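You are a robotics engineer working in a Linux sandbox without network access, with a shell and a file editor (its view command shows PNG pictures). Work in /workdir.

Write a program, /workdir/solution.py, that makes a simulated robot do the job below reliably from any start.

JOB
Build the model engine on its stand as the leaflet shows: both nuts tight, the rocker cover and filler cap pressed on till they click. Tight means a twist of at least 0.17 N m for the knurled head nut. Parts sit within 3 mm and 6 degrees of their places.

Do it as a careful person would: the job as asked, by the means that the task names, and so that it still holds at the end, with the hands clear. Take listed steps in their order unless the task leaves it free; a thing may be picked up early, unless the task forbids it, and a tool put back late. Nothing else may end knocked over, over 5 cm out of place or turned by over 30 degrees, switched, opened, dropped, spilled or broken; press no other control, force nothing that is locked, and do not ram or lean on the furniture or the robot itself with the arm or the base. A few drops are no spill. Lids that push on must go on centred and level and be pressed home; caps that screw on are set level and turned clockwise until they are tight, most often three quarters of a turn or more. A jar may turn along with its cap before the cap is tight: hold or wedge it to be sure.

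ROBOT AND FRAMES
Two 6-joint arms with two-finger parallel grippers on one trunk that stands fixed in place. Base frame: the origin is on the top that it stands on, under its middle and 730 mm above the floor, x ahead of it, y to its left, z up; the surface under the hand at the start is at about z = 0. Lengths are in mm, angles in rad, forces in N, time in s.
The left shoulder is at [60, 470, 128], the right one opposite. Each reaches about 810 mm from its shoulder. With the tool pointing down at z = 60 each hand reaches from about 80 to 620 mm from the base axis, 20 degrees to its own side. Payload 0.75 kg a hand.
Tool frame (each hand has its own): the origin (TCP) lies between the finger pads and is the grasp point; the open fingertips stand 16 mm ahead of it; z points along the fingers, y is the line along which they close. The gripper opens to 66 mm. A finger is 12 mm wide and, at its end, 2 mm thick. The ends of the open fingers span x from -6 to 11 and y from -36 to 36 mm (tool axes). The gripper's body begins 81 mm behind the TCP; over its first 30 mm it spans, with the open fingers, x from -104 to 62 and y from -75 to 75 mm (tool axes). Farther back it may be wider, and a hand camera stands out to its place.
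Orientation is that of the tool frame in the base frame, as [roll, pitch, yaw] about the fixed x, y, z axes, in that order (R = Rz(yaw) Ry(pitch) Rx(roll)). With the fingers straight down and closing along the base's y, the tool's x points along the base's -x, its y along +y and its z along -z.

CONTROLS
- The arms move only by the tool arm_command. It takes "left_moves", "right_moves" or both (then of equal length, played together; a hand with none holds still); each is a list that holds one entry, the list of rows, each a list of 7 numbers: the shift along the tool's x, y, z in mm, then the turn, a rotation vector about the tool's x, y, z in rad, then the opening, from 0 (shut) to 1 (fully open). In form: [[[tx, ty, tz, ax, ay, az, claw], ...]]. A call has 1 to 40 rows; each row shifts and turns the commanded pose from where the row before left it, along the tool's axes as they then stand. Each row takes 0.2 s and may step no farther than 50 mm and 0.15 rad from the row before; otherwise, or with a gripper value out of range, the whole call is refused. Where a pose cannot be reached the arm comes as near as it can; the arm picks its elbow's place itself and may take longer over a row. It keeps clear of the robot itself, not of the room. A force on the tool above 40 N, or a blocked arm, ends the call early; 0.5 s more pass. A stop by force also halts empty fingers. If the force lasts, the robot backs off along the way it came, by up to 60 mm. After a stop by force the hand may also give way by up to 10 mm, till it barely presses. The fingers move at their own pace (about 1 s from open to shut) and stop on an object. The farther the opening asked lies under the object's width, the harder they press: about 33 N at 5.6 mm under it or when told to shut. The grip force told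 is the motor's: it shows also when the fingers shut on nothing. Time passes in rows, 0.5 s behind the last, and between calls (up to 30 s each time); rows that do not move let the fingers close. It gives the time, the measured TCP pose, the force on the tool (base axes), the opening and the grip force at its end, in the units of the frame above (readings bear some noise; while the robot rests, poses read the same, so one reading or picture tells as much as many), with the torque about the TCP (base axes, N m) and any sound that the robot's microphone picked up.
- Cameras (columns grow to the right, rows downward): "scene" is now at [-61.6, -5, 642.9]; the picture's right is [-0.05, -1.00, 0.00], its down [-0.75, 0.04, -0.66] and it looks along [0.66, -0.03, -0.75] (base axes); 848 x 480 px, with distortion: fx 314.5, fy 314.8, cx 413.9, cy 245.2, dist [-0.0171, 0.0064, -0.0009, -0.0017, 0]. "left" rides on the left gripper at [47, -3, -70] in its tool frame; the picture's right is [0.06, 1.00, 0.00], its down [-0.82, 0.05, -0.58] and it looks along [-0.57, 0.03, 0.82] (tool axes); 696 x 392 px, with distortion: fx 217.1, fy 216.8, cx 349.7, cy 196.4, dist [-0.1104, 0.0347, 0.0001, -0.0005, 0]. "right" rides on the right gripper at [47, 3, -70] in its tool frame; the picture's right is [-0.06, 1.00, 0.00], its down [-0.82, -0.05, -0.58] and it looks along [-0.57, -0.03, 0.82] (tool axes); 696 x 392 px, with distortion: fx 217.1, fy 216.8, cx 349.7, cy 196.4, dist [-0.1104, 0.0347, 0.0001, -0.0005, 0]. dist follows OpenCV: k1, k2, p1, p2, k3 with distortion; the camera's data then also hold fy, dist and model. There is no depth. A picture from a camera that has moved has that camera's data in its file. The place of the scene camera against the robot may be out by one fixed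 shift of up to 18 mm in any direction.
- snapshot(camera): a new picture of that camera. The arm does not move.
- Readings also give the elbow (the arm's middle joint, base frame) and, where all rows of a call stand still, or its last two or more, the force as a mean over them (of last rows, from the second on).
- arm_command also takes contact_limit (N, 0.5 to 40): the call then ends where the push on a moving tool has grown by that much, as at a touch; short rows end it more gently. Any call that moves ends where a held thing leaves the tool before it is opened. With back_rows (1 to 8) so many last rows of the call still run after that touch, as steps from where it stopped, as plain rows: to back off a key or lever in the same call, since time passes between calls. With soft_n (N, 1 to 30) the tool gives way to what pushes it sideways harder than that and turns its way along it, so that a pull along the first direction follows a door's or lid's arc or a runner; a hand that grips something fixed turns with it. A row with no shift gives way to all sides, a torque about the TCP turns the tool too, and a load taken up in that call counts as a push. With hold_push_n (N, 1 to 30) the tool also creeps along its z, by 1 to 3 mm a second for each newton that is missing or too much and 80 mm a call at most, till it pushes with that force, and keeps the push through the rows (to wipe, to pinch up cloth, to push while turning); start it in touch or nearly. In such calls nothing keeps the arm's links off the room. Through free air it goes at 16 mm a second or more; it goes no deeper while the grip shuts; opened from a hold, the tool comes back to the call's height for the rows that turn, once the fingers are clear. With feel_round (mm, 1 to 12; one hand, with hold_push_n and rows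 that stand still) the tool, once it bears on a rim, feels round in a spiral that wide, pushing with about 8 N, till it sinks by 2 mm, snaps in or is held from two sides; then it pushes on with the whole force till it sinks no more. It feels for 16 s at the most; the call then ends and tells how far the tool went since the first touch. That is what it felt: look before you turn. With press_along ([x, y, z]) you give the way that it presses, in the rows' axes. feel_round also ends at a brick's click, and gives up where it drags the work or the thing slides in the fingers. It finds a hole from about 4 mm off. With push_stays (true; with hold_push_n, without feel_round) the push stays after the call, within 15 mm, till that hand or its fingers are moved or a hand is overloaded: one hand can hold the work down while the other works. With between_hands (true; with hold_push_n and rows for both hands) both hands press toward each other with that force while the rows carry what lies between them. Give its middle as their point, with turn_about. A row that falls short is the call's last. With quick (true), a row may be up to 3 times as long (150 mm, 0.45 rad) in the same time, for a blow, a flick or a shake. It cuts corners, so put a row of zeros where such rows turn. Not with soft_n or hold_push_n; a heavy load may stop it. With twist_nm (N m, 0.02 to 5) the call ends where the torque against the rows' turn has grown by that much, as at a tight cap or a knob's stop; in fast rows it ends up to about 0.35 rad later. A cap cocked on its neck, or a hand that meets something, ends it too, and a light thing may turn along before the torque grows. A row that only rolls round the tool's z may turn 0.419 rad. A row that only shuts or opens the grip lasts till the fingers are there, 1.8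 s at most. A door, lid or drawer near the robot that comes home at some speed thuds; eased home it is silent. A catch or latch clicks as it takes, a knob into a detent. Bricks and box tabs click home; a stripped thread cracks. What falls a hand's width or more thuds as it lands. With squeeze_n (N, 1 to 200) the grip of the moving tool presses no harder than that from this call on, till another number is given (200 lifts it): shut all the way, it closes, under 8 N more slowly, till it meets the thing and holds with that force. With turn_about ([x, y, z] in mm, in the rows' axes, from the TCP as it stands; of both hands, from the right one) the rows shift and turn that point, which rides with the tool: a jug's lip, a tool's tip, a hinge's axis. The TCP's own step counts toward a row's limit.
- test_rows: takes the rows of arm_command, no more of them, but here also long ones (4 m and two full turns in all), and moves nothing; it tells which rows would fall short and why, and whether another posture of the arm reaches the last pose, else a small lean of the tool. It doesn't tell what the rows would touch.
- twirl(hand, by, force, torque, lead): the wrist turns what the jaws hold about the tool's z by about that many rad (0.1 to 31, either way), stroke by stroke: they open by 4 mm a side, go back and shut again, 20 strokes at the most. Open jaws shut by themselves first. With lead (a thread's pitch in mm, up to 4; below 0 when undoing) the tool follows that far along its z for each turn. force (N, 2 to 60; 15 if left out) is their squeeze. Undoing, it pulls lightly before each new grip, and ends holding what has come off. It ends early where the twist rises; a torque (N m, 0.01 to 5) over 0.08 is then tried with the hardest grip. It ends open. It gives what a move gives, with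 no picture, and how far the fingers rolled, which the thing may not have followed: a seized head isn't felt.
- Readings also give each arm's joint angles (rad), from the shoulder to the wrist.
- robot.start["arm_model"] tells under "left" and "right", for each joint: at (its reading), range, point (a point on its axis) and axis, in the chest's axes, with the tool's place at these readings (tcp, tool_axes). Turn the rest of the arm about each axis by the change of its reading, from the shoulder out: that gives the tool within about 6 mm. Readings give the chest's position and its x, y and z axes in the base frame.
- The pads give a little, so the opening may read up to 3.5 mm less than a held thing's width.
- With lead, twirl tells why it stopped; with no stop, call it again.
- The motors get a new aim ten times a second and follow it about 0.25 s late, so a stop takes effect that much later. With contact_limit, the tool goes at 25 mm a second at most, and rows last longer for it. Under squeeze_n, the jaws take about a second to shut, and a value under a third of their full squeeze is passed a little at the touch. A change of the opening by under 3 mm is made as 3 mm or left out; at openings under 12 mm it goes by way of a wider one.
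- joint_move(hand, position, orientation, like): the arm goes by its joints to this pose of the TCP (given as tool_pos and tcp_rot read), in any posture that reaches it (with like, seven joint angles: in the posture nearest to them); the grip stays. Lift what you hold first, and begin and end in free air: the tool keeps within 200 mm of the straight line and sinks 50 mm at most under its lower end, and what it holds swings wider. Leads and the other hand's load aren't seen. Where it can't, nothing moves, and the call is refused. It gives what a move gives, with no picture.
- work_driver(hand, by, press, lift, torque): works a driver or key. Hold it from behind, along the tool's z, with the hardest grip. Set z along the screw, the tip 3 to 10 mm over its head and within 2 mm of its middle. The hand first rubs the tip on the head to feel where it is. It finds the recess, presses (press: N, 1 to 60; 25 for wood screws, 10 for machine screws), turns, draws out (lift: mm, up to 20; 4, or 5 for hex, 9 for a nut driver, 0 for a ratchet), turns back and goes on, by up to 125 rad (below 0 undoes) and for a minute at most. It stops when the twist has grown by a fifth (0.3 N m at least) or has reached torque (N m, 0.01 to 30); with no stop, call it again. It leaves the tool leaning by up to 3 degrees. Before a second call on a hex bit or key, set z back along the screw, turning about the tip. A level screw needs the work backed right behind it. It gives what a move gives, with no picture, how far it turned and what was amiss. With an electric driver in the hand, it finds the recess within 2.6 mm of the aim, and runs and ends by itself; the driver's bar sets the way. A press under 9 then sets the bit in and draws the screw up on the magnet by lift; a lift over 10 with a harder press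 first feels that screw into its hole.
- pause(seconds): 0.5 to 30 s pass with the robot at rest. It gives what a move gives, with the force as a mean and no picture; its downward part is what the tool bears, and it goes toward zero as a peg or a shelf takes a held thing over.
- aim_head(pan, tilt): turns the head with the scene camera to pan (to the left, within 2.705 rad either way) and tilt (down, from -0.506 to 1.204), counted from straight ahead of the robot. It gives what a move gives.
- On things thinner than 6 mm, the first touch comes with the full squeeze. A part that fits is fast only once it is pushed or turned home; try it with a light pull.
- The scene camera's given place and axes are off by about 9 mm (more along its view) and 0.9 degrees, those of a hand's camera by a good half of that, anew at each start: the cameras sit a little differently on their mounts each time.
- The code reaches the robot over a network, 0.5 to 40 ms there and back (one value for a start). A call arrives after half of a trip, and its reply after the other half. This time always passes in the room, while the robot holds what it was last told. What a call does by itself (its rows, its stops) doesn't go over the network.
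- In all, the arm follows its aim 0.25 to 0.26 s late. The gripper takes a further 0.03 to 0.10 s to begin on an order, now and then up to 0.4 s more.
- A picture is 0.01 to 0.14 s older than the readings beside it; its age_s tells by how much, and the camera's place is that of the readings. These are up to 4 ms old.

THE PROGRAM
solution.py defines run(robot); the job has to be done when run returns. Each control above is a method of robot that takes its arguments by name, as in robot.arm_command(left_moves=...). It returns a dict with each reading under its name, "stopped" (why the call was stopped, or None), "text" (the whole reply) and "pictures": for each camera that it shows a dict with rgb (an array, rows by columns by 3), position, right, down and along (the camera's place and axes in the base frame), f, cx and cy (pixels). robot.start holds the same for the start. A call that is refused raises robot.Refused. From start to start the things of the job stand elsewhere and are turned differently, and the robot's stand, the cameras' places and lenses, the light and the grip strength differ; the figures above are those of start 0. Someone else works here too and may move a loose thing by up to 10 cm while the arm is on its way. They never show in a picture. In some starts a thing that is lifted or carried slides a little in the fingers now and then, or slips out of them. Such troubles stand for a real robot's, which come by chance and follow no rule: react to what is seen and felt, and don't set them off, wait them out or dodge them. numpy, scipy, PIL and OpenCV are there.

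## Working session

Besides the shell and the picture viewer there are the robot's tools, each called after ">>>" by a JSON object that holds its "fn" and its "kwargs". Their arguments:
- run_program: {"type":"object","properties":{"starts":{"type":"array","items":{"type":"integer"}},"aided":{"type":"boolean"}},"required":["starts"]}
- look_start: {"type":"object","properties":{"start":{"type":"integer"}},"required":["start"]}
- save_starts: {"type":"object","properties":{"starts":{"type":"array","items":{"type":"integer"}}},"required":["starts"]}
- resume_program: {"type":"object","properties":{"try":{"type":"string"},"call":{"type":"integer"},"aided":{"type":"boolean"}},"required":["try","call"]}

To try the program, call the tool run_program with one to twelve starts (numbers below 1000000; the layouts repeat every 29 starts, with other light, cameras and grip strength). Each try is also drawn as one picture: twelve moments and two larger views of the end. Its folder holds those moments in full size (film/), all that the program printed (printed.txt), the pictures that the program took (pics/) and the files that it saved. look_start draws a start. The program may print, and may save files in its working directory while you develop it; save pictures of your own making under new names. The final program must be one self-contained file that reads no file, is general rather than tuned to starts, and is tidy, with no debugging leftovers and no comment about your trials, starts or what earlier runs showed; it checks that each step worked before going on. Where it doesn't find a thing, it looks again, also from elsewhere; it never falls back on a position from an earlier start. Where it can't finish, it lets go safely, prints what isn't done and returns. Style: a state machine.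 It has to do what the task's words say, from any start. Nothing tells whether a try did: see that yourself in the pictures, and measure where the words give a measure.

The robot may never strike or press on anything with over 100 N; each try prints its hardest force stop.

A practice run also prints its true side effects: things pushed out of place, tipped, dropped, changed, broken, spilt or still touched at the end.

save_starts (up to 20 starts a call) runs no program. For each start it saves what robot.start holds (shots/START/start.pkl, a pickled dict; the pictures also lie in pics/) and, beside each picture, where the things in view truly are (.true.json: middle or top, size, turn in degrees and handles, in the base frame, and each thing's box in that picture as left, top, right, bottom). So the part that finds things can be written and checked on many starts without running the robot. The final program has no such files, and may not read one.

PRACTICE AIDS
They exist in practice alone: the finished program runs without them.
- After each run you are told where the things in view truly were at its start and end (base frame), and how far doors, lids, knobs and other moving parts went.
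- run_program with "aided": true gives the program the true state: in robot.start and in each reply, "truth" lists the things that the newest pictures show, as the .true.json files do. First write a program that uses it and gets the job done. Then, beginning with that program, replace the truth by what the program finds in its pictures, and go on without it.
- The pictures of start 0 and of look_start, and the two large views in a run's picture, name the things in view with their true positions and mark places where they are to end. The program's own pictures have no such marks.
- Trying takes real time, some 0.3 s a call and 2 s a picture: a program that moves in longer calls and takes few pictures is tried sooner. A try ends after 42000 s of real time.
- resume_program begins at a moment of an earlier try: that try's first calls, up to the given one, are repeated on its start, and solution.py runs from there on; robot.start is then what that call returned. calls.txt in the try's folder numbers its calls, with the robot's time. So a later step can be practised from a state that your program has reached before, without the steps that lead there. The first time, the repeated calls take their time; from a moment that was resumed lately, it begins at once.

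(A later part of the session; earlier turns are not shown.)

>>> {"fn": "run_program", "kwargs": {"starts": [460,461,462,463,464,465,468,448,449,451,453,454], "aided": true}}

```text
start 460: the program ran to its end; ended at 298 s after 188 calls; force stops 0; side effects: none; picture: runs/066_start460/film.png
truly, at the start (base frame, mm): engine display stand middle [349.0, -21.0, 70.0], turned -91.0 degrees; model engine block middle [470.0, 180.0, 30.0], turned -91.0 degrees; model piston middle [269.0, 207.0, 21.0], turned -42.0 degrees; model piston middle [243.0, 38.0, 21.0], turned -80.0 degrees; model piston middle [235.0, -3.0, 21.0], turned 83.0 degrees; model piston middle [244.0, 80.0, 21.0], turned 17.0 degrees; model head gasket middle [385.0, 182.0, 19.0], turned -91.0 degrees; model cylinder head middle [443.0, -237.0, 28.0], turned -91.0 degrees; model air cleaner middle [301.0, -319.0, 18.0], turned -41.0 degrees; model exhaust stack middle [429.0, -330.0, 39.0], turned -24.0 degrees; model radiator core middle [448.0, 298.0, 54.0], turned -91.0 degrees; model oil filter middle [334.0, 334.0, 26.0], turned -57.0 degrees; knurled head nut middle [299.0, -444.0, 7.0], turned 114.0 degrees; knurled head nut middle [243.0, -346.0, 16.0], turned 168.0 degrees; model rocker cover middle [222.0, -68.0, 21.0], turned 163.0 degrees; model filler cap middle [309.0, -375.0, 16.0], turned -176.0 degrees
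truly, at the end (base frame, mm): engine display stand middle [349.0, -21.0, 70.0], turned -91.0 degrees; model engine block middle [474.0, 63.0, 36.0], turned -1.0 degrees; model piston middle [269.0, 207.0, 21.0], turned -42.0 degrees; model piston middle [243.0, 38.0, 21.0], turned -80.0 degrees; model piston middle [235.0, -3.0, 21.0], turned 83.0 degrees; model piston middle [244.0, 80.0, 21.0], turned 17.0 degrees; model head gasket middle [385.0, 182.0, 19.0], turned -92.0 degrees; model cylinder head middle [409.0, -70.0, 50.0], turned -76.0 degrees; model air cleaner middle [301.0, -319.0, 18.0], turned -41.0 degrees; model exhaust stack middle [429.0, -330.0, 39.0], turned -24.0 degrees; model radiator core middle [352.0, 117.0, 32.0], turned -36.0 degrees; model oil filter middle [334.0, 334.0, 26.0], turned -57.0 degrees; knurled head nut middle [299.0, -444.0, 7.0], turned 114.0 degrees; knurled head nut middle [243.0, -346.0, 16.0], turned 168.0 degrees; model rocker cover middle [150.0, -64.0, 12.0], turned 38.0 degrees; model filler cap middle [309.0, -375.0, 16.0], turned -176.0 degrees

start 461: the program ran to its end; ended at 430 s after 233 calls; force stops 0; side effects: none; picture: runs/066_start461/film.png
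truly, at the start (base frame, mm): engine display stand middle [362.0, -39.0, 70.0], turned -90.0 degrees; model engine block middle [463.0, 96.0, 30.0], turned 86.0 degrees; model piston middle [303.0, 182.0, 21.0], turned -160.0 degrees; model piston middle [243.0, 259.0, 21.0], turned -155.0 degrees; model piston middle [462.0, 225.0, 21.0], turned 145.0 degrees; model head gasket middle [392.0, 165.0, 19.0], turned -90.0 degrees; model cylinder head middle [461.0, -252.0, 28.0], turned -90.0 degrees; model air cleaner middle [271.0, -227.0, 18.0], turned 59.0 degrees; model exhaust stack middle [437.0, -425.0, 39.0], turned -2.0 degrees; model radiator core middle [452.0, 283.0, 54.0], turned -90.0 degrees; model oil filter middle [210.0, 171.0, 26.0], turned 34.0 degrees; knurled head nut middle [260.0, 116.0, 16.0], turned -149.0 degrees; knurled head nut middle [248.0, 3.0, 16.0], turned -48.0 degrees; model rocker cover middle [216.0, -343.0, 21.0], turned -48.0 degrees; model filler cap middle [373.0, -238.0, 16.0], turned 26.0 degrees; engine project board middle [362.0, -47.0, 12.0], turned -90.0 degrees
truly, at the end (base frame, mm): engine display stand middle [362.0, -39.0, 70.0], turned -90.0 degrees; model engine block middle [470.0, 24.0, 35.0], turned 85.0 degrees; model piston middle [507.0, 300.0, 21.0], turned -83.0 degrees; model piston middle [303.0, 182.0, 21.0], turned -160.0 degrees; model piston middle [243.0, 259.0, 21.0], turned -155.0 degrees; model piston middle [462.0, 224.0, 21.0], turned 144.0 degrees; model head gasket middle [392.0, 165.0, 19.0], turned -90.0 degrees; model cylinder head middle [433.0, -85.0, 47.0], turned -78.0 degrees; model air cleaner middle [271.0, -227.0, 18.0], turned 59.0 degrees; model exhaust stack middle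 [437.0, -425.0, 39.0], turned -2.0 degrees; model radiator core middle [449.0, 243.0, 54.0], turned -87.0 degrees; model oil filter middle [210.0, 171.0, 26.0], turned 34.0 degrees; knurled head nut middle [260.0, 116.0, 16.0], turned -149.0 degrees; knurled head nut middle [248.0, 3.0, 16.0], turned -48.0 degrees; model rocker cover middle [236.0, -87.0, 21.0], turned 73.0 degrees; model filler cap middle [373.0, -238.0, 16.0], turned 26.0 degrees

start 462: the program ran to its end; ended at 168 s after 94 calls; force stops 0; side effects: none; picture: runs/066_start462/film.png
truly, at the start (base frame, mm): engine display stand middle [352.0, -41.0, 70.0], turned -91.0 degrees; model engine block middle [469.0, 162.0, 30.0], turned -91.0 degrees; model piston middle [262.0, 198.0, 21.0], turned 138.0 degrees; model piston middle [202.0, 81.0, 21.0], turned 127.0 degrees; model piston middle [239.0, 138.0, 21.0], turned 31.0 degrees; model piston middle [271.0, 321.0, 21.0], turned -174.0 degrees; model head gasket middle [384.0, 162.0, 19.0], turned -91.0 degrees; model cylinder head middle [449.0, -255.0, 28.0], turned -91.0 degrees; model air cleaner middle [248.0, -34.0, 18.0], turned 9.0 degrees; model exhaust stack middle [498.0, -386.0, 39.0], turned -120.0 degrees; model radiator core middle [445.0, 280.0, 54.0], turned -91.0 degrees; model oil filter middle [258.0, 63.0, 26.0], turned -97.0 degrees; knurled head nut middle [230.0, -391.0, 16.0], turned 25.0 degrees; knurled head nut middle [394.0, -428.0, 16.0], turned -147.0 degrees; model rocker cover middle [205.0, -311.0, 21.0], turned -135.0 degrees; model filler cap middle [230.0, 18.0, 16.0], turned -104.0 degrees
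truly, at the end (base frame, mm): engine display stand middle [352.0, -41.0, 70.0], turned -90.0 degrees; model engine block middle [417.0, 91.0, 43.0], turned 2.0 degrees; model piston middle [262.0, 198.0, 21.0], turned 138.0 degrees; model piston middle [202.0, 81.0, 21.0], turned 127.0 degrees; model piston middle [239.0, 138.0, 21.0], turned 31.0 degrees; model piston middle [271.0, 321.0, 21.0], turned -174.0 degrees; model head gasket middle [383.0, 162.0, 27.0], turned -90.0 degrees; model cylinder head middle [449.0, -255.0, 28.0], turned -91.0 degrees; model air cleaner middle [248.0, -34.0, 18.0], turned 9.0 degrees; model exhaust stack middle [498.0, -386.0, 39.0], turned -120.0 degrees; model radiator core middle [445.0, 280.0, 54.0], turned -91.0 degrees; model oil filter middle [258.0, 63.0, 26.0], turned -97.0 degrees; knurled head nut middle [230.0, -391.0, 16.0], turned 25.0 degrees; knurled head nut middle [394.0, -428.0, 16.0], turned -147.0 degrees; model rocker cover middle [205.0, -311.0, 21.0], turned -135.0 degrees; model filler cap middle [230.0, 18.0, 16.0], turned -104.0 degrees

start 463: the program ran to its end; ended at 274 s after 164 calls; force stops 0; side effects: none; picture: runs/066_start463/film.png
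truly, at the start (base frame, mm): engine display stand middle [266.0, -49.0, 70.0], turned 56.0 degrees; model engine block middle [462.0, 157.0, 30.0], turned -89.0 degrees; model piston middle [281.0, 311.0, 21.0], turned -34.0 degrees; model piston middle [379.0, 349.0, 12.0], turned 155.0 degrees; model piston middle [229.0, 344.0, 10.0], turned -171.0 degrees; model piston middle [267.0, 137.0, 21.0], turned 104.0 degrees; model head gasket middle [377.0, 155.0, 19.0], turned -89.0 degrees; model cylinder head middle [456.0, -260.0, 28.0], turned -89.0 degrees; model air cleaner middle [488.0, -399.0, 18.0], turned 178.0 degrees; model exhaust stack middle [300.0, -286.0, 39.0], turned 177.0 degrees; model radiator core middle [434.0, 275.0, 54.0], turned -89.0 degrees; model oil filter middle [234.0, 182.0, 26.0], turned 9.0 degrees; knurled head nut middle [301.0, -406.0, 16.0], turned 41.0 degrees; knurled head nut middle [352.0, -361.0, 16.0], turned -129.0 degrees; model rocker cover middle [355.0, -238.0, 21.0], turned -89.0 degrees; model filler cap middle [394.0, -429.0, 16.0], turned -24.0 degrees
truly, at the end (base frame, mm): engine display stand middle [266.0, -49.0, 70.0], turned 56.0 degrees; model engine block middle [391.0, 99.0, 36.0], turned -9.0 degrees; model piston middle [281.0, 311.0, 21.0], turned -34.0 degrees; model piston middle [379.0, 349.0, 12.0], turned 155.0 degrees; model piston middle [229.0, 344.0, 10.0], turned -171.0 degrees; model piston middle [267.0, 137.0, 21.0], turned 104.0 degrees; model head gasket middle [364.0, 163.0, 29.0], turned -77.0 degrees; model cylinder head middle [420.0, -115.0, 36.0], turned -86.0 degrees; model air cleaner middle [488.0, -399.0, 18.0], turned 178.0 degrees; model exhaust stack middle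 [300.0, -286.0, 39.0], turned 177.0 degrees; model radiator core middle [406.0, -31.0, 16.0], turned 84.0 degrees; model oil filter middle [225.0, 107.0, 19.0], turned -4.0 degrees; knurled head nut middle [301.0, -406.0, 16.0], turned 41.0 degrees; knurled head nut middle [352.0, -361.0, 16.0], turned -129.0 degrees; model rocker cover middle [354.0, -103.0, 21.0], turned -100.0 degrees; model filler cap middle [394.0, -429.0, 16.0], turned -24.0 degrees

start 464: the program ran to its end; ended at 295 s after 203 calls; force stops 0; side effects: none; picture: runs/066_start464/film.png
truly, at the start (base frame, mm): engine display stand middle [251.0, -35.0, 70.0], turned 23.0 degrees; model engine block middle [455.0, 153.0, 30.0], turned -90.0 degrees; model piston middle [228.0, 156.0, 21.0], turned -90.0 degrees; model piston middle [249.0, 97.0, 21.0], turned 94.0 degrees; model piston middle [537.0, 340.0, 12.0], turned -63.0 degrees; model piston middle [295.0, 154.0, 21.0], turned 113.0 degrees; model head gasket middle [370.0, 153.0, 19.0], turned -90.0 degrees; model cylinder head middle [439.0, -264.0, 28.0], turned -90.0 degrees; model air cleaner middle [488.0, -399.0, 18.0], turned -121.0 degrees; model exhaust stack middle [334.0, -250.0, 39.0], turned -57.0 degrees; model radiator core middle [430.0, 271.0, 54.0], turned -90.0 degrees; model oil filter middle [199.0, 209.0, 26.0], turned 88.0 degrees; knurled head nut middle [214.0, -359.0, 16.0], turned 41.0 degrees; knurled head nut middle [317.0, -192.0, 16.0], turned -154.0 degrees; model rocker cover middle [300.0, -396.0, 21.0], turned 31.0 degrees; model filler cap middle [253.0, -299.0, 16.0], turned 89.0 degrees
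truly, at the end (base frame, mm): engine display stand middle [251.0, -35.0, 70.0], turned 23.0 degrees; model engine block middle [411.0, 69.0, 36.0], turned -76.0 degrees; model piston middle [228.0, 156.0, 21.0], turned -90.0 degrees; model piston middle [249.0, 97.0, 21.0], turned 94.0 degrees; model piston middle [537.0, 340.0, 12.0], turned -63.0 degrees; model piston middle [295.0, 154.0, 21.0], turned 113.0 degrees; model head gasket middle [371.0, 165.0, 23.0], turned -85.0 degrees; model cylinder head middle [381.0, -76.0, 42.0], turned -6.0 degrees; model air cleaner middle [488.0, -399.0, 18.0], turned -121.0 degrees; model exhaust stack middle [334.0, -250.0, 39.0], turned -57.0 degrees; model radiator core middle [444.0, 148.0, 36.0], turned -120.0 degrees; model oil filter middle [199.0, 209.0, 26.0], turned 88.0 degrees; knurled head nut middle [214.0, -359.0, 16.0], turned 41.0 degrees; knurled head nut middle [317.0, -192.0, 16.0], turned -154.0 degrees; model rocker cover middle [351.0, -129.0, 21.0], turned 18.0 degrees; model filler cap middle [253.0, -299.0, 16.0], turned 89.0 degrees

start 465: the program ran to its end; ended at 313 s after 171 calls; force stops 0; side effects: none; picture: runs/066_start465/film.png
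truly, at the start (base frame, mm): engine display stand middle [362.0, -39.0, 70.0], turned -90.0 degrees; model engine block middle [477.0, 165.0, 30.0], turned -90.0 degrees; model piston middle [538.0, 208.0, 12.0], turned 149.0 degrees; model piston middle [246.0, 354.0, 10.0], turned 3.0 degrees; model piston middle [462.0, 353.0, 10.0], turned 179.0 degrees; model piston middle [206.0, 103.0, 21.0], turned -42.0 degrees; model head gasket middle [392.0, 165.0, 19.0], turned -90.0 degrees; model cylinder head middle [461.0, -252.0, 28.0], turned -90.0 degrees; model air cleaner middle [353.0, -255.0, 18.0], turned 146.0 degrees; model exhaust stack middle [335.0, -387.0, 39.0], turned -18.0 degrees; model radiator core middle [452.0, 283.0, 54.0], turned -90.0 degrees; model oil filter middle [288.0, 197.0, 26.0], turned 82.0 degrees; knurled head nut middle [242.0, -359.0, 16.0], turned 175.0 degrees; knurled head nut middle [380.0, -359.0, 16.0], turned -161.0 degrees; model rocker cover middle [234.0, -62.0, 21.0], turned -122.0 degrees; model filler cap middle [500.0, -445.0, 7.0], turned -148.0 degrees
truly, at the end (base frame, mm): engine display stand middle [362.0, -39.0, 70.0], turned -90.0 degrees; model engine block middle [426.0, 112.0, 35.0], turned 6.0 degrees; model piston middle [538.0, 208.0, 12.0], turned 149.0 degrees; model piston middle [246.0, 354.0, 10.0], turned 3.0 degrees; model piston middle [462.0, 353.0, 10.0], turned 179.0 degrees; model piston middle [206.0, 103.0, 21.0], turned -42.0 degrees; model head gasket middle [369.0, 181.0, 30.0], turned -78.0 degrees; model cylinder head middle [316.0, -289.0, 23.0], turned 92.0 degrees; model air cleaner middle [353.0, -255.0, 18.0], turned 146.0 degrees; model exhaust stack middle [335.0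, -387.0, 39.0], turned -18.0 degrees; model radiator core middle [499.0, 12.0, 16.0], turned 0.0 degrees; model oil filter middle [288.0, 197.0, 26.0], turned 82.0 degrees; knurled head nut middle [242.0, -359.0, 16.0], turned 175.0 degrees; knurled head nut middle [380.0, -359.0, 16.0], turned -161.0 degrees; model rocker cover middle [183.0, 12.0, 17.0], turned -90.0 degrees; model filler cap middle [500.0, -445.0, 7.0], turned -148.0 degrees

start 468: the program ran to its end; ended at 348 s after 189 calls; force stops 0; side effects: none; picture: runs/066_start468/film.png
truly, at the start (base frame, mm): engine display stand middle [352.0, -37.0, 70.0], turned -89.0 degrees; model engine block middle [462.0, 103.0, 30.0], turned -102.0 degrees; model piston middle [540.0, 292.0, 12.0], turned -35.0 degrees; model piston middle [202.0, -86.0, 21.0], turned 20.0 degrees; model piston middle [259.0, 329.0, 21.0], turned -45.0 degrees; model piston middle [505.0, 253.0, 21.0], turned 89.0 degrees; model head gasket middle [380.0, 168.0, 19.0], turned -89.0 degrees; model cylinder head middle [453.0, -249.0, 28.0], turned -89.0 degrees; model air cleaner middle [425.0, -430.0, 16.0], turned 118.0 degrees; model exhaust stack middle [296.0, -247.0, 39.0], turned -60.0 degrees; model radiator core middle [439.0, 286.0, 54.0], turned -89.0 degrees; model oil filter middle [206.0, 268.0, 26.0], turned 94.0 degrees; knurled head nut middle [225.0, 2.0, 16.0], turned 129.0 degrees; knurled head nut middle [204.0, 80.0, 16.0], turned -25.0 degrees; model rocker cover middle [204.0, -304.0, 21.0], turned 104.0 degrees; model filler cap middle [358.0, -245.0, 16.0], turned -55.0 degrees
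truly, at the end (base frame, mm): engine display stand middle [352.0, -37.0, 70.0], turned -89.0 degrees; model engine block middle [456.0, 29.0, 35.0], turned -97.0 degrees; model piston middle [540.0, 292.0, 12.0], turned -35.0 degrees; model piston middle [202.0, -86.0, 21.0], turned 20.0 degrees; model piston middle [259.0, 329.0, 21.0], turned -45.0 degrees; model piston middle [505.0, 253.0, 21.0], turned 89.0 degrees; model head gasket middle [385.0, 169.0, 19.0], turned -92.0 degrees; model cylinder head middle [472.0, -156.0, 28.0], turned -137.0 degrees; model air cleaner middle [368.0, -448.0, 9.0], turned 13.0 degrees; model exhaust stack middle [261.0, -252.0, 18.0], turned -82.0 degrees; model radiator core middle [456.0, 151.0, 16.0], turned -154.0 degrees; model oil filter middle [206.0, 268.0, 26.0], turned 94.0 degrees; knurled head nut middle [225.0, 2.0, 16.0], turned 129.0 degrees; knurled head nut middle [204.0, 80.0, 16.0], turned -25.0 degrees; model rocker cover middle [364.0, -212.0, 21.0], turned 134.0 degrees; model filler cap middle [358.0, -245.0, 16.0], turned -55.0 degrees

start 448: the program ran to its end; ended at 296 s after 216 calls; force stops 0; side effects: none; picture: runs/066_start448/film.png
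truly, at the start (base frame, mm): engine display stand middle [207.0, -33.0, 68.0], turned -168.0 degrees; model engine block middle [472.0, 165.0, 30.0], turned -91.0 degrees; model piston middle [222.0, 209.0, 21.0], turned 7.0 degrees; model piston middle [378.0, 1.0, 21.0], turned 76.0 degrees; model piston middle [238.0, 84.0, 21.0], turned 61.0 degrees; model piston middle [216.0, 271.0, 21.0], turned 18.0 degrees; model head gasket middle [387.0, 167.0, 19.0], turned -91.0 degrees; model cylinder head middle [446.0, -251.0, 28.0], turned -91.0 degrees; model air cleaner middle [499.0, -370.0, 18.0], turned -10.0 degrees; model exhaust stack middle [298.0, -344.0, 39.0], turned -35.0 degrees; model radiator core middle [450.0, 284.0, 54.0], turned -91.0 degrees; model oil filter middle [370.0, 70.0, 26.0], turned 15.0 degrees; knurled head nut middle [426.0, -406.0, 16.0], turned 161.0 degrees; knurled head nut middle [258.0, -389.0, 16.0], turned -164.0 degrees; model rocker cover middle [346.0, -224.0, 21.0], turned -91.0 degrees; model filler cap middle [292.0, -170.0, 16.0], turned 129.0 degrees
truly, at the end (base frame, mm): engine display stand middle [207.0, -33.0, 68.0], turned -168.0 degrees; model engine block middle [354.0, 51.0, 40.0], turned -19.0 degrees; model piston middle [222.0, 209.0, 21.0], turned 7.0 degrees; model piston middle [378.0, 0.0, 21.0], turned 77.0 degrees; model piston middle [238.0, 84.0, 21.0], turned 61.0 degrees; model piston middle [281.0, 268.0, 21.0], turned 19.0 degrees; model head gasket middle [391.0, 175.0, 23.0], turned -91.0 degrees; model cylinder head middle [384.0, -43.0, 42.0], turned -30.0 degrees; model air cleaner middle [499.0, -370.0, 18.0], turned -10.0 degrees; model exhaust stack middle [298.0, -344.0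, 39.0], turned -35.0 degrees; model radiator core middle [406.0, 214.0, 45.0], turned -6.0 degrees; model oil filter middle [355.0, 96.0, 19.0], turned 58.0 degrees; knurled head nut middle [426.0, -406.0, 16.0], turned 161.0 degrees; knurled head nut middle [258.0, -389.0, 16.0], turned -164.0 degrees; model rocker cover middle [252.0, -178.0, 21.0], turned 98.0 degrees; model filler cap middle [292.0, -170.0, 16.0], turned 129.0 degrees

start 449: the program ran to its end; ended at 196 s after 123 calls; force stops 0; side effects: none; picture: runs/066_start449/film.png
truly, at the start (base frame, mm): engine display stand middle [404.0, -19.0, 70.0], turned -99.0 degrees; model engine block middle [473.0, 177.0, 30.0], turned -90.0 degrees; model piston middle [242.0, 26.0, 21.0], turned -99.0 degrees; model piston middle [219.0, 123.0, 21.0], turned 135.0 degrees; model piston middle [289.0, 338.0, 21.0], turned -89.0 degrees; model piston middle [262.0, -78.0, 21.0], turned 100.0 degrees; model head gasket middle [388.0, 177.0, 19.0], turned -90.0 degrees; model cylinder head middle [456.0, -240.0, 28.0], turned -90.0 degrees; model air cleaner middle [354.0, -332.0, 18.0], turned -139.0 degrees; model exhaust stack middle [230.0, -310.0, 39.0], turned -37.0 degrees; model radiator core middle [448.0, 295.0, 54.0], turned -90.0 degrees; model oil filter middle [248.0, 286.0, 26.0], turned 120.0 degrees; knurled head nut middle [487.0, -351.0, 16.0], turned 40.0 degrees; knurled head nut middle [506.0, -446.0, 7.0], turned 39.0 degrees; model rocker cover middle [267.0, -396.0, 21.0], turned -138.0 degrees; model filler cap middle [232.0, -13.0, 16.0], turned -62.0 degrees
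truly, at the end (base frame, mm): engine display stand middle [404.0, -19.0, 70.0], turned -99.0 degrees; model engine block middle [481.0, 165.0, 30.0], turned -91.0 degrees; model piston middle [242.0, 26.0, 21.0], turned -99.0 degrees; model piston middle [219.0, 123.0, 21.0], turned 135.0 degrees; model piston middle [289.0, 338.0, 21.0], turned -89.0 degrees; model piston middle [262.0, -78.0, 21.0], turned 100.0 degrees; model head gasket middle [386.0, 180.0, 19.0], turned -85.0 degrees; model cylinder head middle [456.0, -240.0, 28.0], turned -90.0 degrees; model air cleaner middle [354.0, -332.0, 18.0], turned -139.0 degrees; model exhaust stack middle [230.0, -310.0, 39.0], turned -37.0 degrees; model radiator core middle [427.0, 108.0, 59.0], turned -116.0 degrees; model oil filter middle [248.0, 286.0, 26.0], turned 120.0 degrees; knurled head nut middle [487.0, -351.0, 16.0], turned 40.0 degrees; knurled head nut middle [506.0, -446.0, 7.0], turned 39.0 degrees; model rocker cover middle [334.0, -214.0, 21.0], turned -145.0 degrees; model filler cap middle [232.0, -13.0, 16.0], turned -62.0 degrees

start 451: the program ran to its end; ended at 312 s after 168 calls; force stops 0; side effects: none; picture: runs/066_start451/film.png
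truly, at the start (base frame, mm): engine display stand middle [404.0, -28.0, 70.0], turned -84.0 degrees; model engine block middle [477.0, 165.0, 30.0], turned -90.0 degrees; model piston middle [175.0, 49.0, 10.0], turned -93.0 degrees; model piston middle [473.0, 317.0, 21.0], turned 147.0 degrees; model piston middle [371.0, 325.0, 21.0], turned -106.0 degrees; model piston middle [249.0, 328.0, 21.0], turned -39.0 degrees; model head gasket middle [392.0, 165.0, 19.0], turned -90.0 degrees; model cylinder head middle [461.0, -252.0, 28.0], turned -90.0 degrees; model air cleaner middle [428.0, -446.0, 14.0], turned -90.0 degrees; model exhaust stack middle [287.0, -419.0, 39.0], turned -27.0 degrees; model radiator core middle [452.0, 283.0, 54.0], turned -90.0 degrees; model oil filter middle [529.0, 345.0, 17.0], turned -101.0 degrees; knurled head nut middle [332.0, -176.0, 16.0], turned 115.0 degrees; knurled head nut middle [371.0, -220.0, 16.0], turned -38.0 degrees; model rocker cover middle [219.0, -320.0, 21.0], turned 118.0 degrees; model filler cap middle [248.0, -6.0, 16.0], turned -5.0 degrees
truly, at the end (base frame, mm): engine display stand middle [404.0, -28.0, 70.0], turned -84.0 degrees; model engine block middle [473.0, 155.0, 30.0], turned -66.0 degrees; model piston middle [175.0, 49.0, 10.0], turned -93.0 degrees; model piston middle [473.0, 317.0, 21.0], turned 147.0 degrees; model piston middle [371.0, 325.0, 21.0], turned -106.0 degrees; model piston middle [249.0, 328.0, 21.0], turned -39.0 degrees; model head gasket middle [392.0, 166.0, 19.0], turned -90.0 degrees; model cylinder head middle [463.0, -219.0, 28.0], turned -180.0 degrees; model air cleaner middle [428.0, -446.0, 14.0], turned -90.0 degrees; model exhaust stack middle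 [287.0, -419.0, 39.0], turned -27.0 degrees; model radiator core middle [395.0, 131.0, 27.0], turned -89.0 degrees; model oil filter middle [529.0, 345.0, 17.0], turned -101.0 degrees; knurled head nut middle [332.0, -176.0, 16.0], turned 115.0 degrees; knurled head nut middle [371.0, -220.0, 16.0], turned -38.0 degrees; model rocker cover middle [279.0, -264.0, 21.0], turned 113.0 degrees; model filler cap middle [248.0, -6.0, 16.0], turned -5.0 degrees

start 453: the program ran to its end; ended at 224 s after 142 calls; force stops 0; side effects: none; picture: runs/066_start453/film.png
truly, at the start (base frame, mm): engine display stand middle [357.0, -45.0, 70.0], turned 3.0 degrees; model engine block middle [462.0, 170.0, 30.0], turned -90.0 degrees; model piston middle [352.0, 281.0, 21.0], turned -96.0 degrees; model piston middle [217.0, -25.0, 21.0], turned 81.0 degrees; model piston middle [295.0, 203.0, 21.0], turned -116.0 degrees; model piston middle [284.0, 79.0, 21.0], turned 31.0 degrees; model head gasket middle [377.0, 170.0, 19.0], turned -90.0 degrees; model cylinder head middle [444.0, -247.0, 28.0], turned -90.0 degrees; model air cleaner middle [328.0, -330.0, 18.0], turned 18.0 degrees; model exhaust stack middle [501.0, -355.0, 39.0], turned 95.0 degrees; model radiator core middle [437.0, 288.0, 54.0], turned -90.0 degrees; model oil filter middle [210.0, 170.0, 26.0], turned -51.0 degrees; knurled head nut middle [345.0, -181.0, 16.0], turned -42.0 degrees; knurled head nut middle [281.0, -206.0, 16.0], turned -67.0 degrees; model rocker cover middle [306.0, -426.0, 20.0], turned -16.0 degrees; model filler cap middle [436.0, -376.0, 16.0], turned 12.0 degrees
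truly, at the end (base frame, mm): engine display stand middle [357.0, -45.0, 70.0], turned 3.0 degrees; model engine block middle [462.0, 170.0, 30.0], turned -90.0 degrees; model piston middle [352.0, 281.0, 21.0], turned -96.0 degrees; model piston middle [217.0, -25.0, 21.0], turned 81.0 degrees; model piston middle [295.0, 203.0, 21.0], turned -116.0 degrees; model piston middle [284.0, 79.0, 21.0], turned 31.0 degrees; model head gasket middle [373.0, 169.0, 21.0], turned -111.0 degrees; model cylinder head middle [496.0, -67.0, 34.0], turned -112.0 degrees; model air cleaner middle [328.0, -330.0, 18.0], turned 18.0 degrees; model exhaust stack middle [501.0, -355.0, 39.0], turned 95.0 degrees; model radiator core middle [393.0, 105.0, 22.0], turned 117.0 degrees; model oil filter middle [210.0, 170.0, 26.0], turned -51.0 degrees; knurled head nut middle [345.0, -181.0, 16.0], turned -42.0 degrees; knurled head nut middle [281.0, -206.0, 16.0], turned -67.0 degrees; model rocker cover middle [306.0, -426.0, 20.0], turned -16.0 degrees; model filler cap middle [436.0, -376.0, 16.0], turned 12.0 degrees

start 454: the program ran to its end; ended at 325 s after 176 calls; force stops 0; side effects: none; picture: runs/066_start454/film.png
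truly, at the start (base frame, mm): engine display stand middle [343.0, -35.0, 70.0], turned -90.0 degrees; model engine block middle [460.0, 181.0, 30.0], turned -94.0 degrees; model piston middle [321.0, 363.0, 10.0], turned -179.0 degrees; model piston middle [237.0, 47.0, 21.0], turned 92.0 degrees; model piston middle [281.0, 312.0, 21.0], turned -112.0 degrees; model piston middle [205.0, 11.0, 21.0], turned -70.0 degrees; model head gasket middle [374.0, 168.0, 19.0], turned -90.0 degrees; model cylinder head middle [440.0, -249.0, 28.0], turned -90.0 degrees; model air cleaner middle [332.0, -419.0, 18.0], turned -113.0 degrees; model exhaust stack middle [437.0, -401.0, 39.0], turned 8.0 degrees; model radiator core middle [434.0, 286.0, 54.0], turned -90.0 degrees; model oil filter middle [199.0, 231.0, 26.0], turned 52.0 degrees; knurled head nut middle [198.0, 59.0, 16.0], turned 108.0 degrees; knurled head nut middle [267.0, -352.0, 16.0], turned 5.0 degrees; model rocker cover middle [340.0, -223.0, 21.0], turned -90.0 degrees; model filler cap middle [212.0, -313.0, 16.0], turned 72.0 degrees
truly, at the end (base frame, mm): engine display stand middle [343.0, -35.0, 70.0], turned -90.0 degrees; model engine block middle [474.0, 44.0, 30.0], turned 2.0 degrees; model piston middle [321.0, 363.0, 10.0], turned -179.0 degrees; model piston middle [237.0, 47.0, 21.0], turned 92.0 degrees; model piston middle [281.0, 312.0, 21.0], turned -112.0 degrees; model piston middle [205.0, 11.0, 21.0], turned -70.0 degrees; model head gasket middle [379.0, 173.0, 19.0], turned -87.0 degrees; model cylinder head middle [478.0, -218.0, 28.0], turned -160.0 degrees; model air cleaner middle [332.0, -419.0, 18.0], turned -113.0 degrees; model exhaust stack middle [437.0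, -401.0, 39.0], turned 8.0 degrees; model radiator core middle [465.0, 143.0, 16.0], turned -144.0 degrees; model oil filter middle [199.0, 231.0, 26.0], turned 52.0 degrees; knurled head nut middle [198.0, 59.0, 16.0], turned 108.0 degrees; knurled head nut middle [267.0, -352.0, 16.0], turned 5.0 degrees; model rocker cover middle [423.0, -10.0, 24.0], turned -169.0 degrees; model filler cap middle [212.0, -313.0, 16.0], turned 72.0 degrees
```

```bash
cd /workdir && ls && wc -l src/*.py && diff -rq src src_065; for d in runs/066_*; do echo == $d; grep -E "FELL|ERR|SKIP" $d/log.txt | cut -c1-200; done
```

```text
dev
pics
runs
shots
sol_054.py
solution.py
solution_043.py.bak
src
src_023
src_041
src_043
src_050
src_051
src_054
src_064
src_065
start0
   107 src/a_geometry.py
   128 src/b_shape.py
   410 src/c_kit.py
    51 src/d_linkage.py
   166 src/e_belief.py
   189 src/f_picture.py
   214 src/g_arm.py
   162 src/h_world.py
   245 src/i_finding.py
   370 src/j_plan.py
   195 src/k_scout.py
   448 src/l_handling.py
   191 src/m_job.py
  2876 total
Files src/__pycache__/c_kit.cpython-313.pyc and src_065/__pycache__/c_kit.cpython-313.pyc differ
Files src/__pycache__/l_handling.cpython-313.pyc and src_065/__pycache__/l_handling.cpython-313.pyc differ
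Files src/__pycache__/m_job.cpython-313.pyc and src_065/__pycache__/m_job.cpython-313.pyc differ
== runs/066_start448
FELL block True 0.38 [-177.  -55.   32.] [9.0, 75.0] T 60 
FELL radiator False 0.72 [-256. -199.   34.] [8.0, 82.0] T 102 
FELL rocker cover True 0.58 [-19. 150.  12.] [3.0, 40.0] T 153 
FELL head True 0.39 [-178.   47.   31.] [2.0, 82.0] T 20 
== runs/066_start449
FELL block False 0.44 [-200.   53.   21.] [9.0, 51.0] T 0 thud
FELL radiator False 0.89 [-137.   10.   50.] [8.0, 109.0] T 21 
ERR rocker cover the arm fell short
== runs/066_start451
FELL block True 0.4 [-188.   83.   23.] [9.0, 51.0] T 0 
FELL radiator False 0.9 [-171.    3.   19.] [19.0, 34.0] T 89 
FELL rocker cover False 0.39 [ 212. -148.   13.] [9.0, 33.0] T 0 thud
FELL head True 0.44 [182.  39.  21.] [9.0, 47.0] T 0 
== runs/066_start453
SKIP block
FELL radiator False 0.45 [ 31. 150.  13.] [8.0, 36.0] T 99 thud
SKIP rocker cover
FELL head True 0.46 [123. -28.  25.] [-9.0, 76.0] T 21 
== runs/066_start454
FELL block True 0.47 [-85. 122.  21.] [9.0, 51.0] T 0 
FELL radiator False 0.44 [-184.  113.    7.] [9.0, 23.0] T 90 
FELL rocker cover False 0.86 [-31.  72.  15.] [2.0, 46.0] T 165 
FELL head True 0.36 [177. 127.  19.] [9.0, 47.0] T 0 
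== runs/066_start460
FELL block True 0.56 [-93. 126.  28.] [9.0, 63.0] T 5 
FELL radiator False 0.69 [-145.    4.   23.] [8.0, 55.0] T 69 
FELL rocker cover True 0.52 [  38. -196.    3.] [-6.0, 31.0] T 153 
FELL head True 0.53 [41. 63. 41.] [-7.0, 107.0] T 38 
== runs/066_start461
FELL block False 0.6 [-68. 114.  26.] [9.0, 61.0] T 90 thud
FELL radiator False 0.35 [-288.   94.   45.] [9.0, 99.0] T 0 
FELL rocker cover True 0.56 [  41. -120.   12.] [3.0, 40.0] T 153 
FELL head True 0.53 [40. 77. 38.] [-5.0, 98.0] T 32 
== runs/066_start462
FELL block False 0.59 [-140.   65.   34.] [9.0, 76.0] T 109 
ERR radiator stopped in row 6 (left hand): the held thing left the tool; the commanded pose is now the measured one
== runs/066_start463
FELL block False 0.51 [181. -20.  28.] [9.0, 63.0] T 15 thud
FELL radiator False 0.5 [  81. -106.    7.] [9.0, 23.0] T 90 
FELL rocker cover False 0.8 [  -4. -106.   18.] [9.0, 45.0] T 26 
FELL head True 0.37 [  20. -164.   27.] [9.0, 64.0] T 8 
== runs/066_start464
FELL block True 0.47 [180.  35.  28.] [9.0, 63.0] T 5 
FELL radiator False 0.38 [239.  87.  28.] [9.0, 63.0] T 90 thud
FELL rocker cover True 0.59 [  41. -128.   12.] [9.0, 33.0] T 0 
FELL head True 0.53 [ 89. -92.  32.] [5.0, 80.0] T 13 
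== runs/066_start465
FELL block False 0.44 [-156.   66.   27.] [9.0, 62.0] T 13 
FELL radiator False 0.74 [-56. 139.   7.] [9.0, 23.0] T 90 
FELL rocker cover True 0.4 [ -59. -177.    9.] [0.0, 34.0] T 90 
FELL head True 0.45 [243. -46.  15.] [-9.0, 54.0] T 170 
== runs/066_start468
FELL block True 0.58 [-70. 107.  26.] [9.0, 61.0] T 90 
FELL radiator False 0.44 [-192.  109.    7.] [9.0, 23.0] T 90 
FELL rocker cover True 0.37 [170.  10.  12.] [9.0, 33.0] T 180 
FELL head True 0.45 [115. 119.  19.] [9.0, 47.0] T 0 
```

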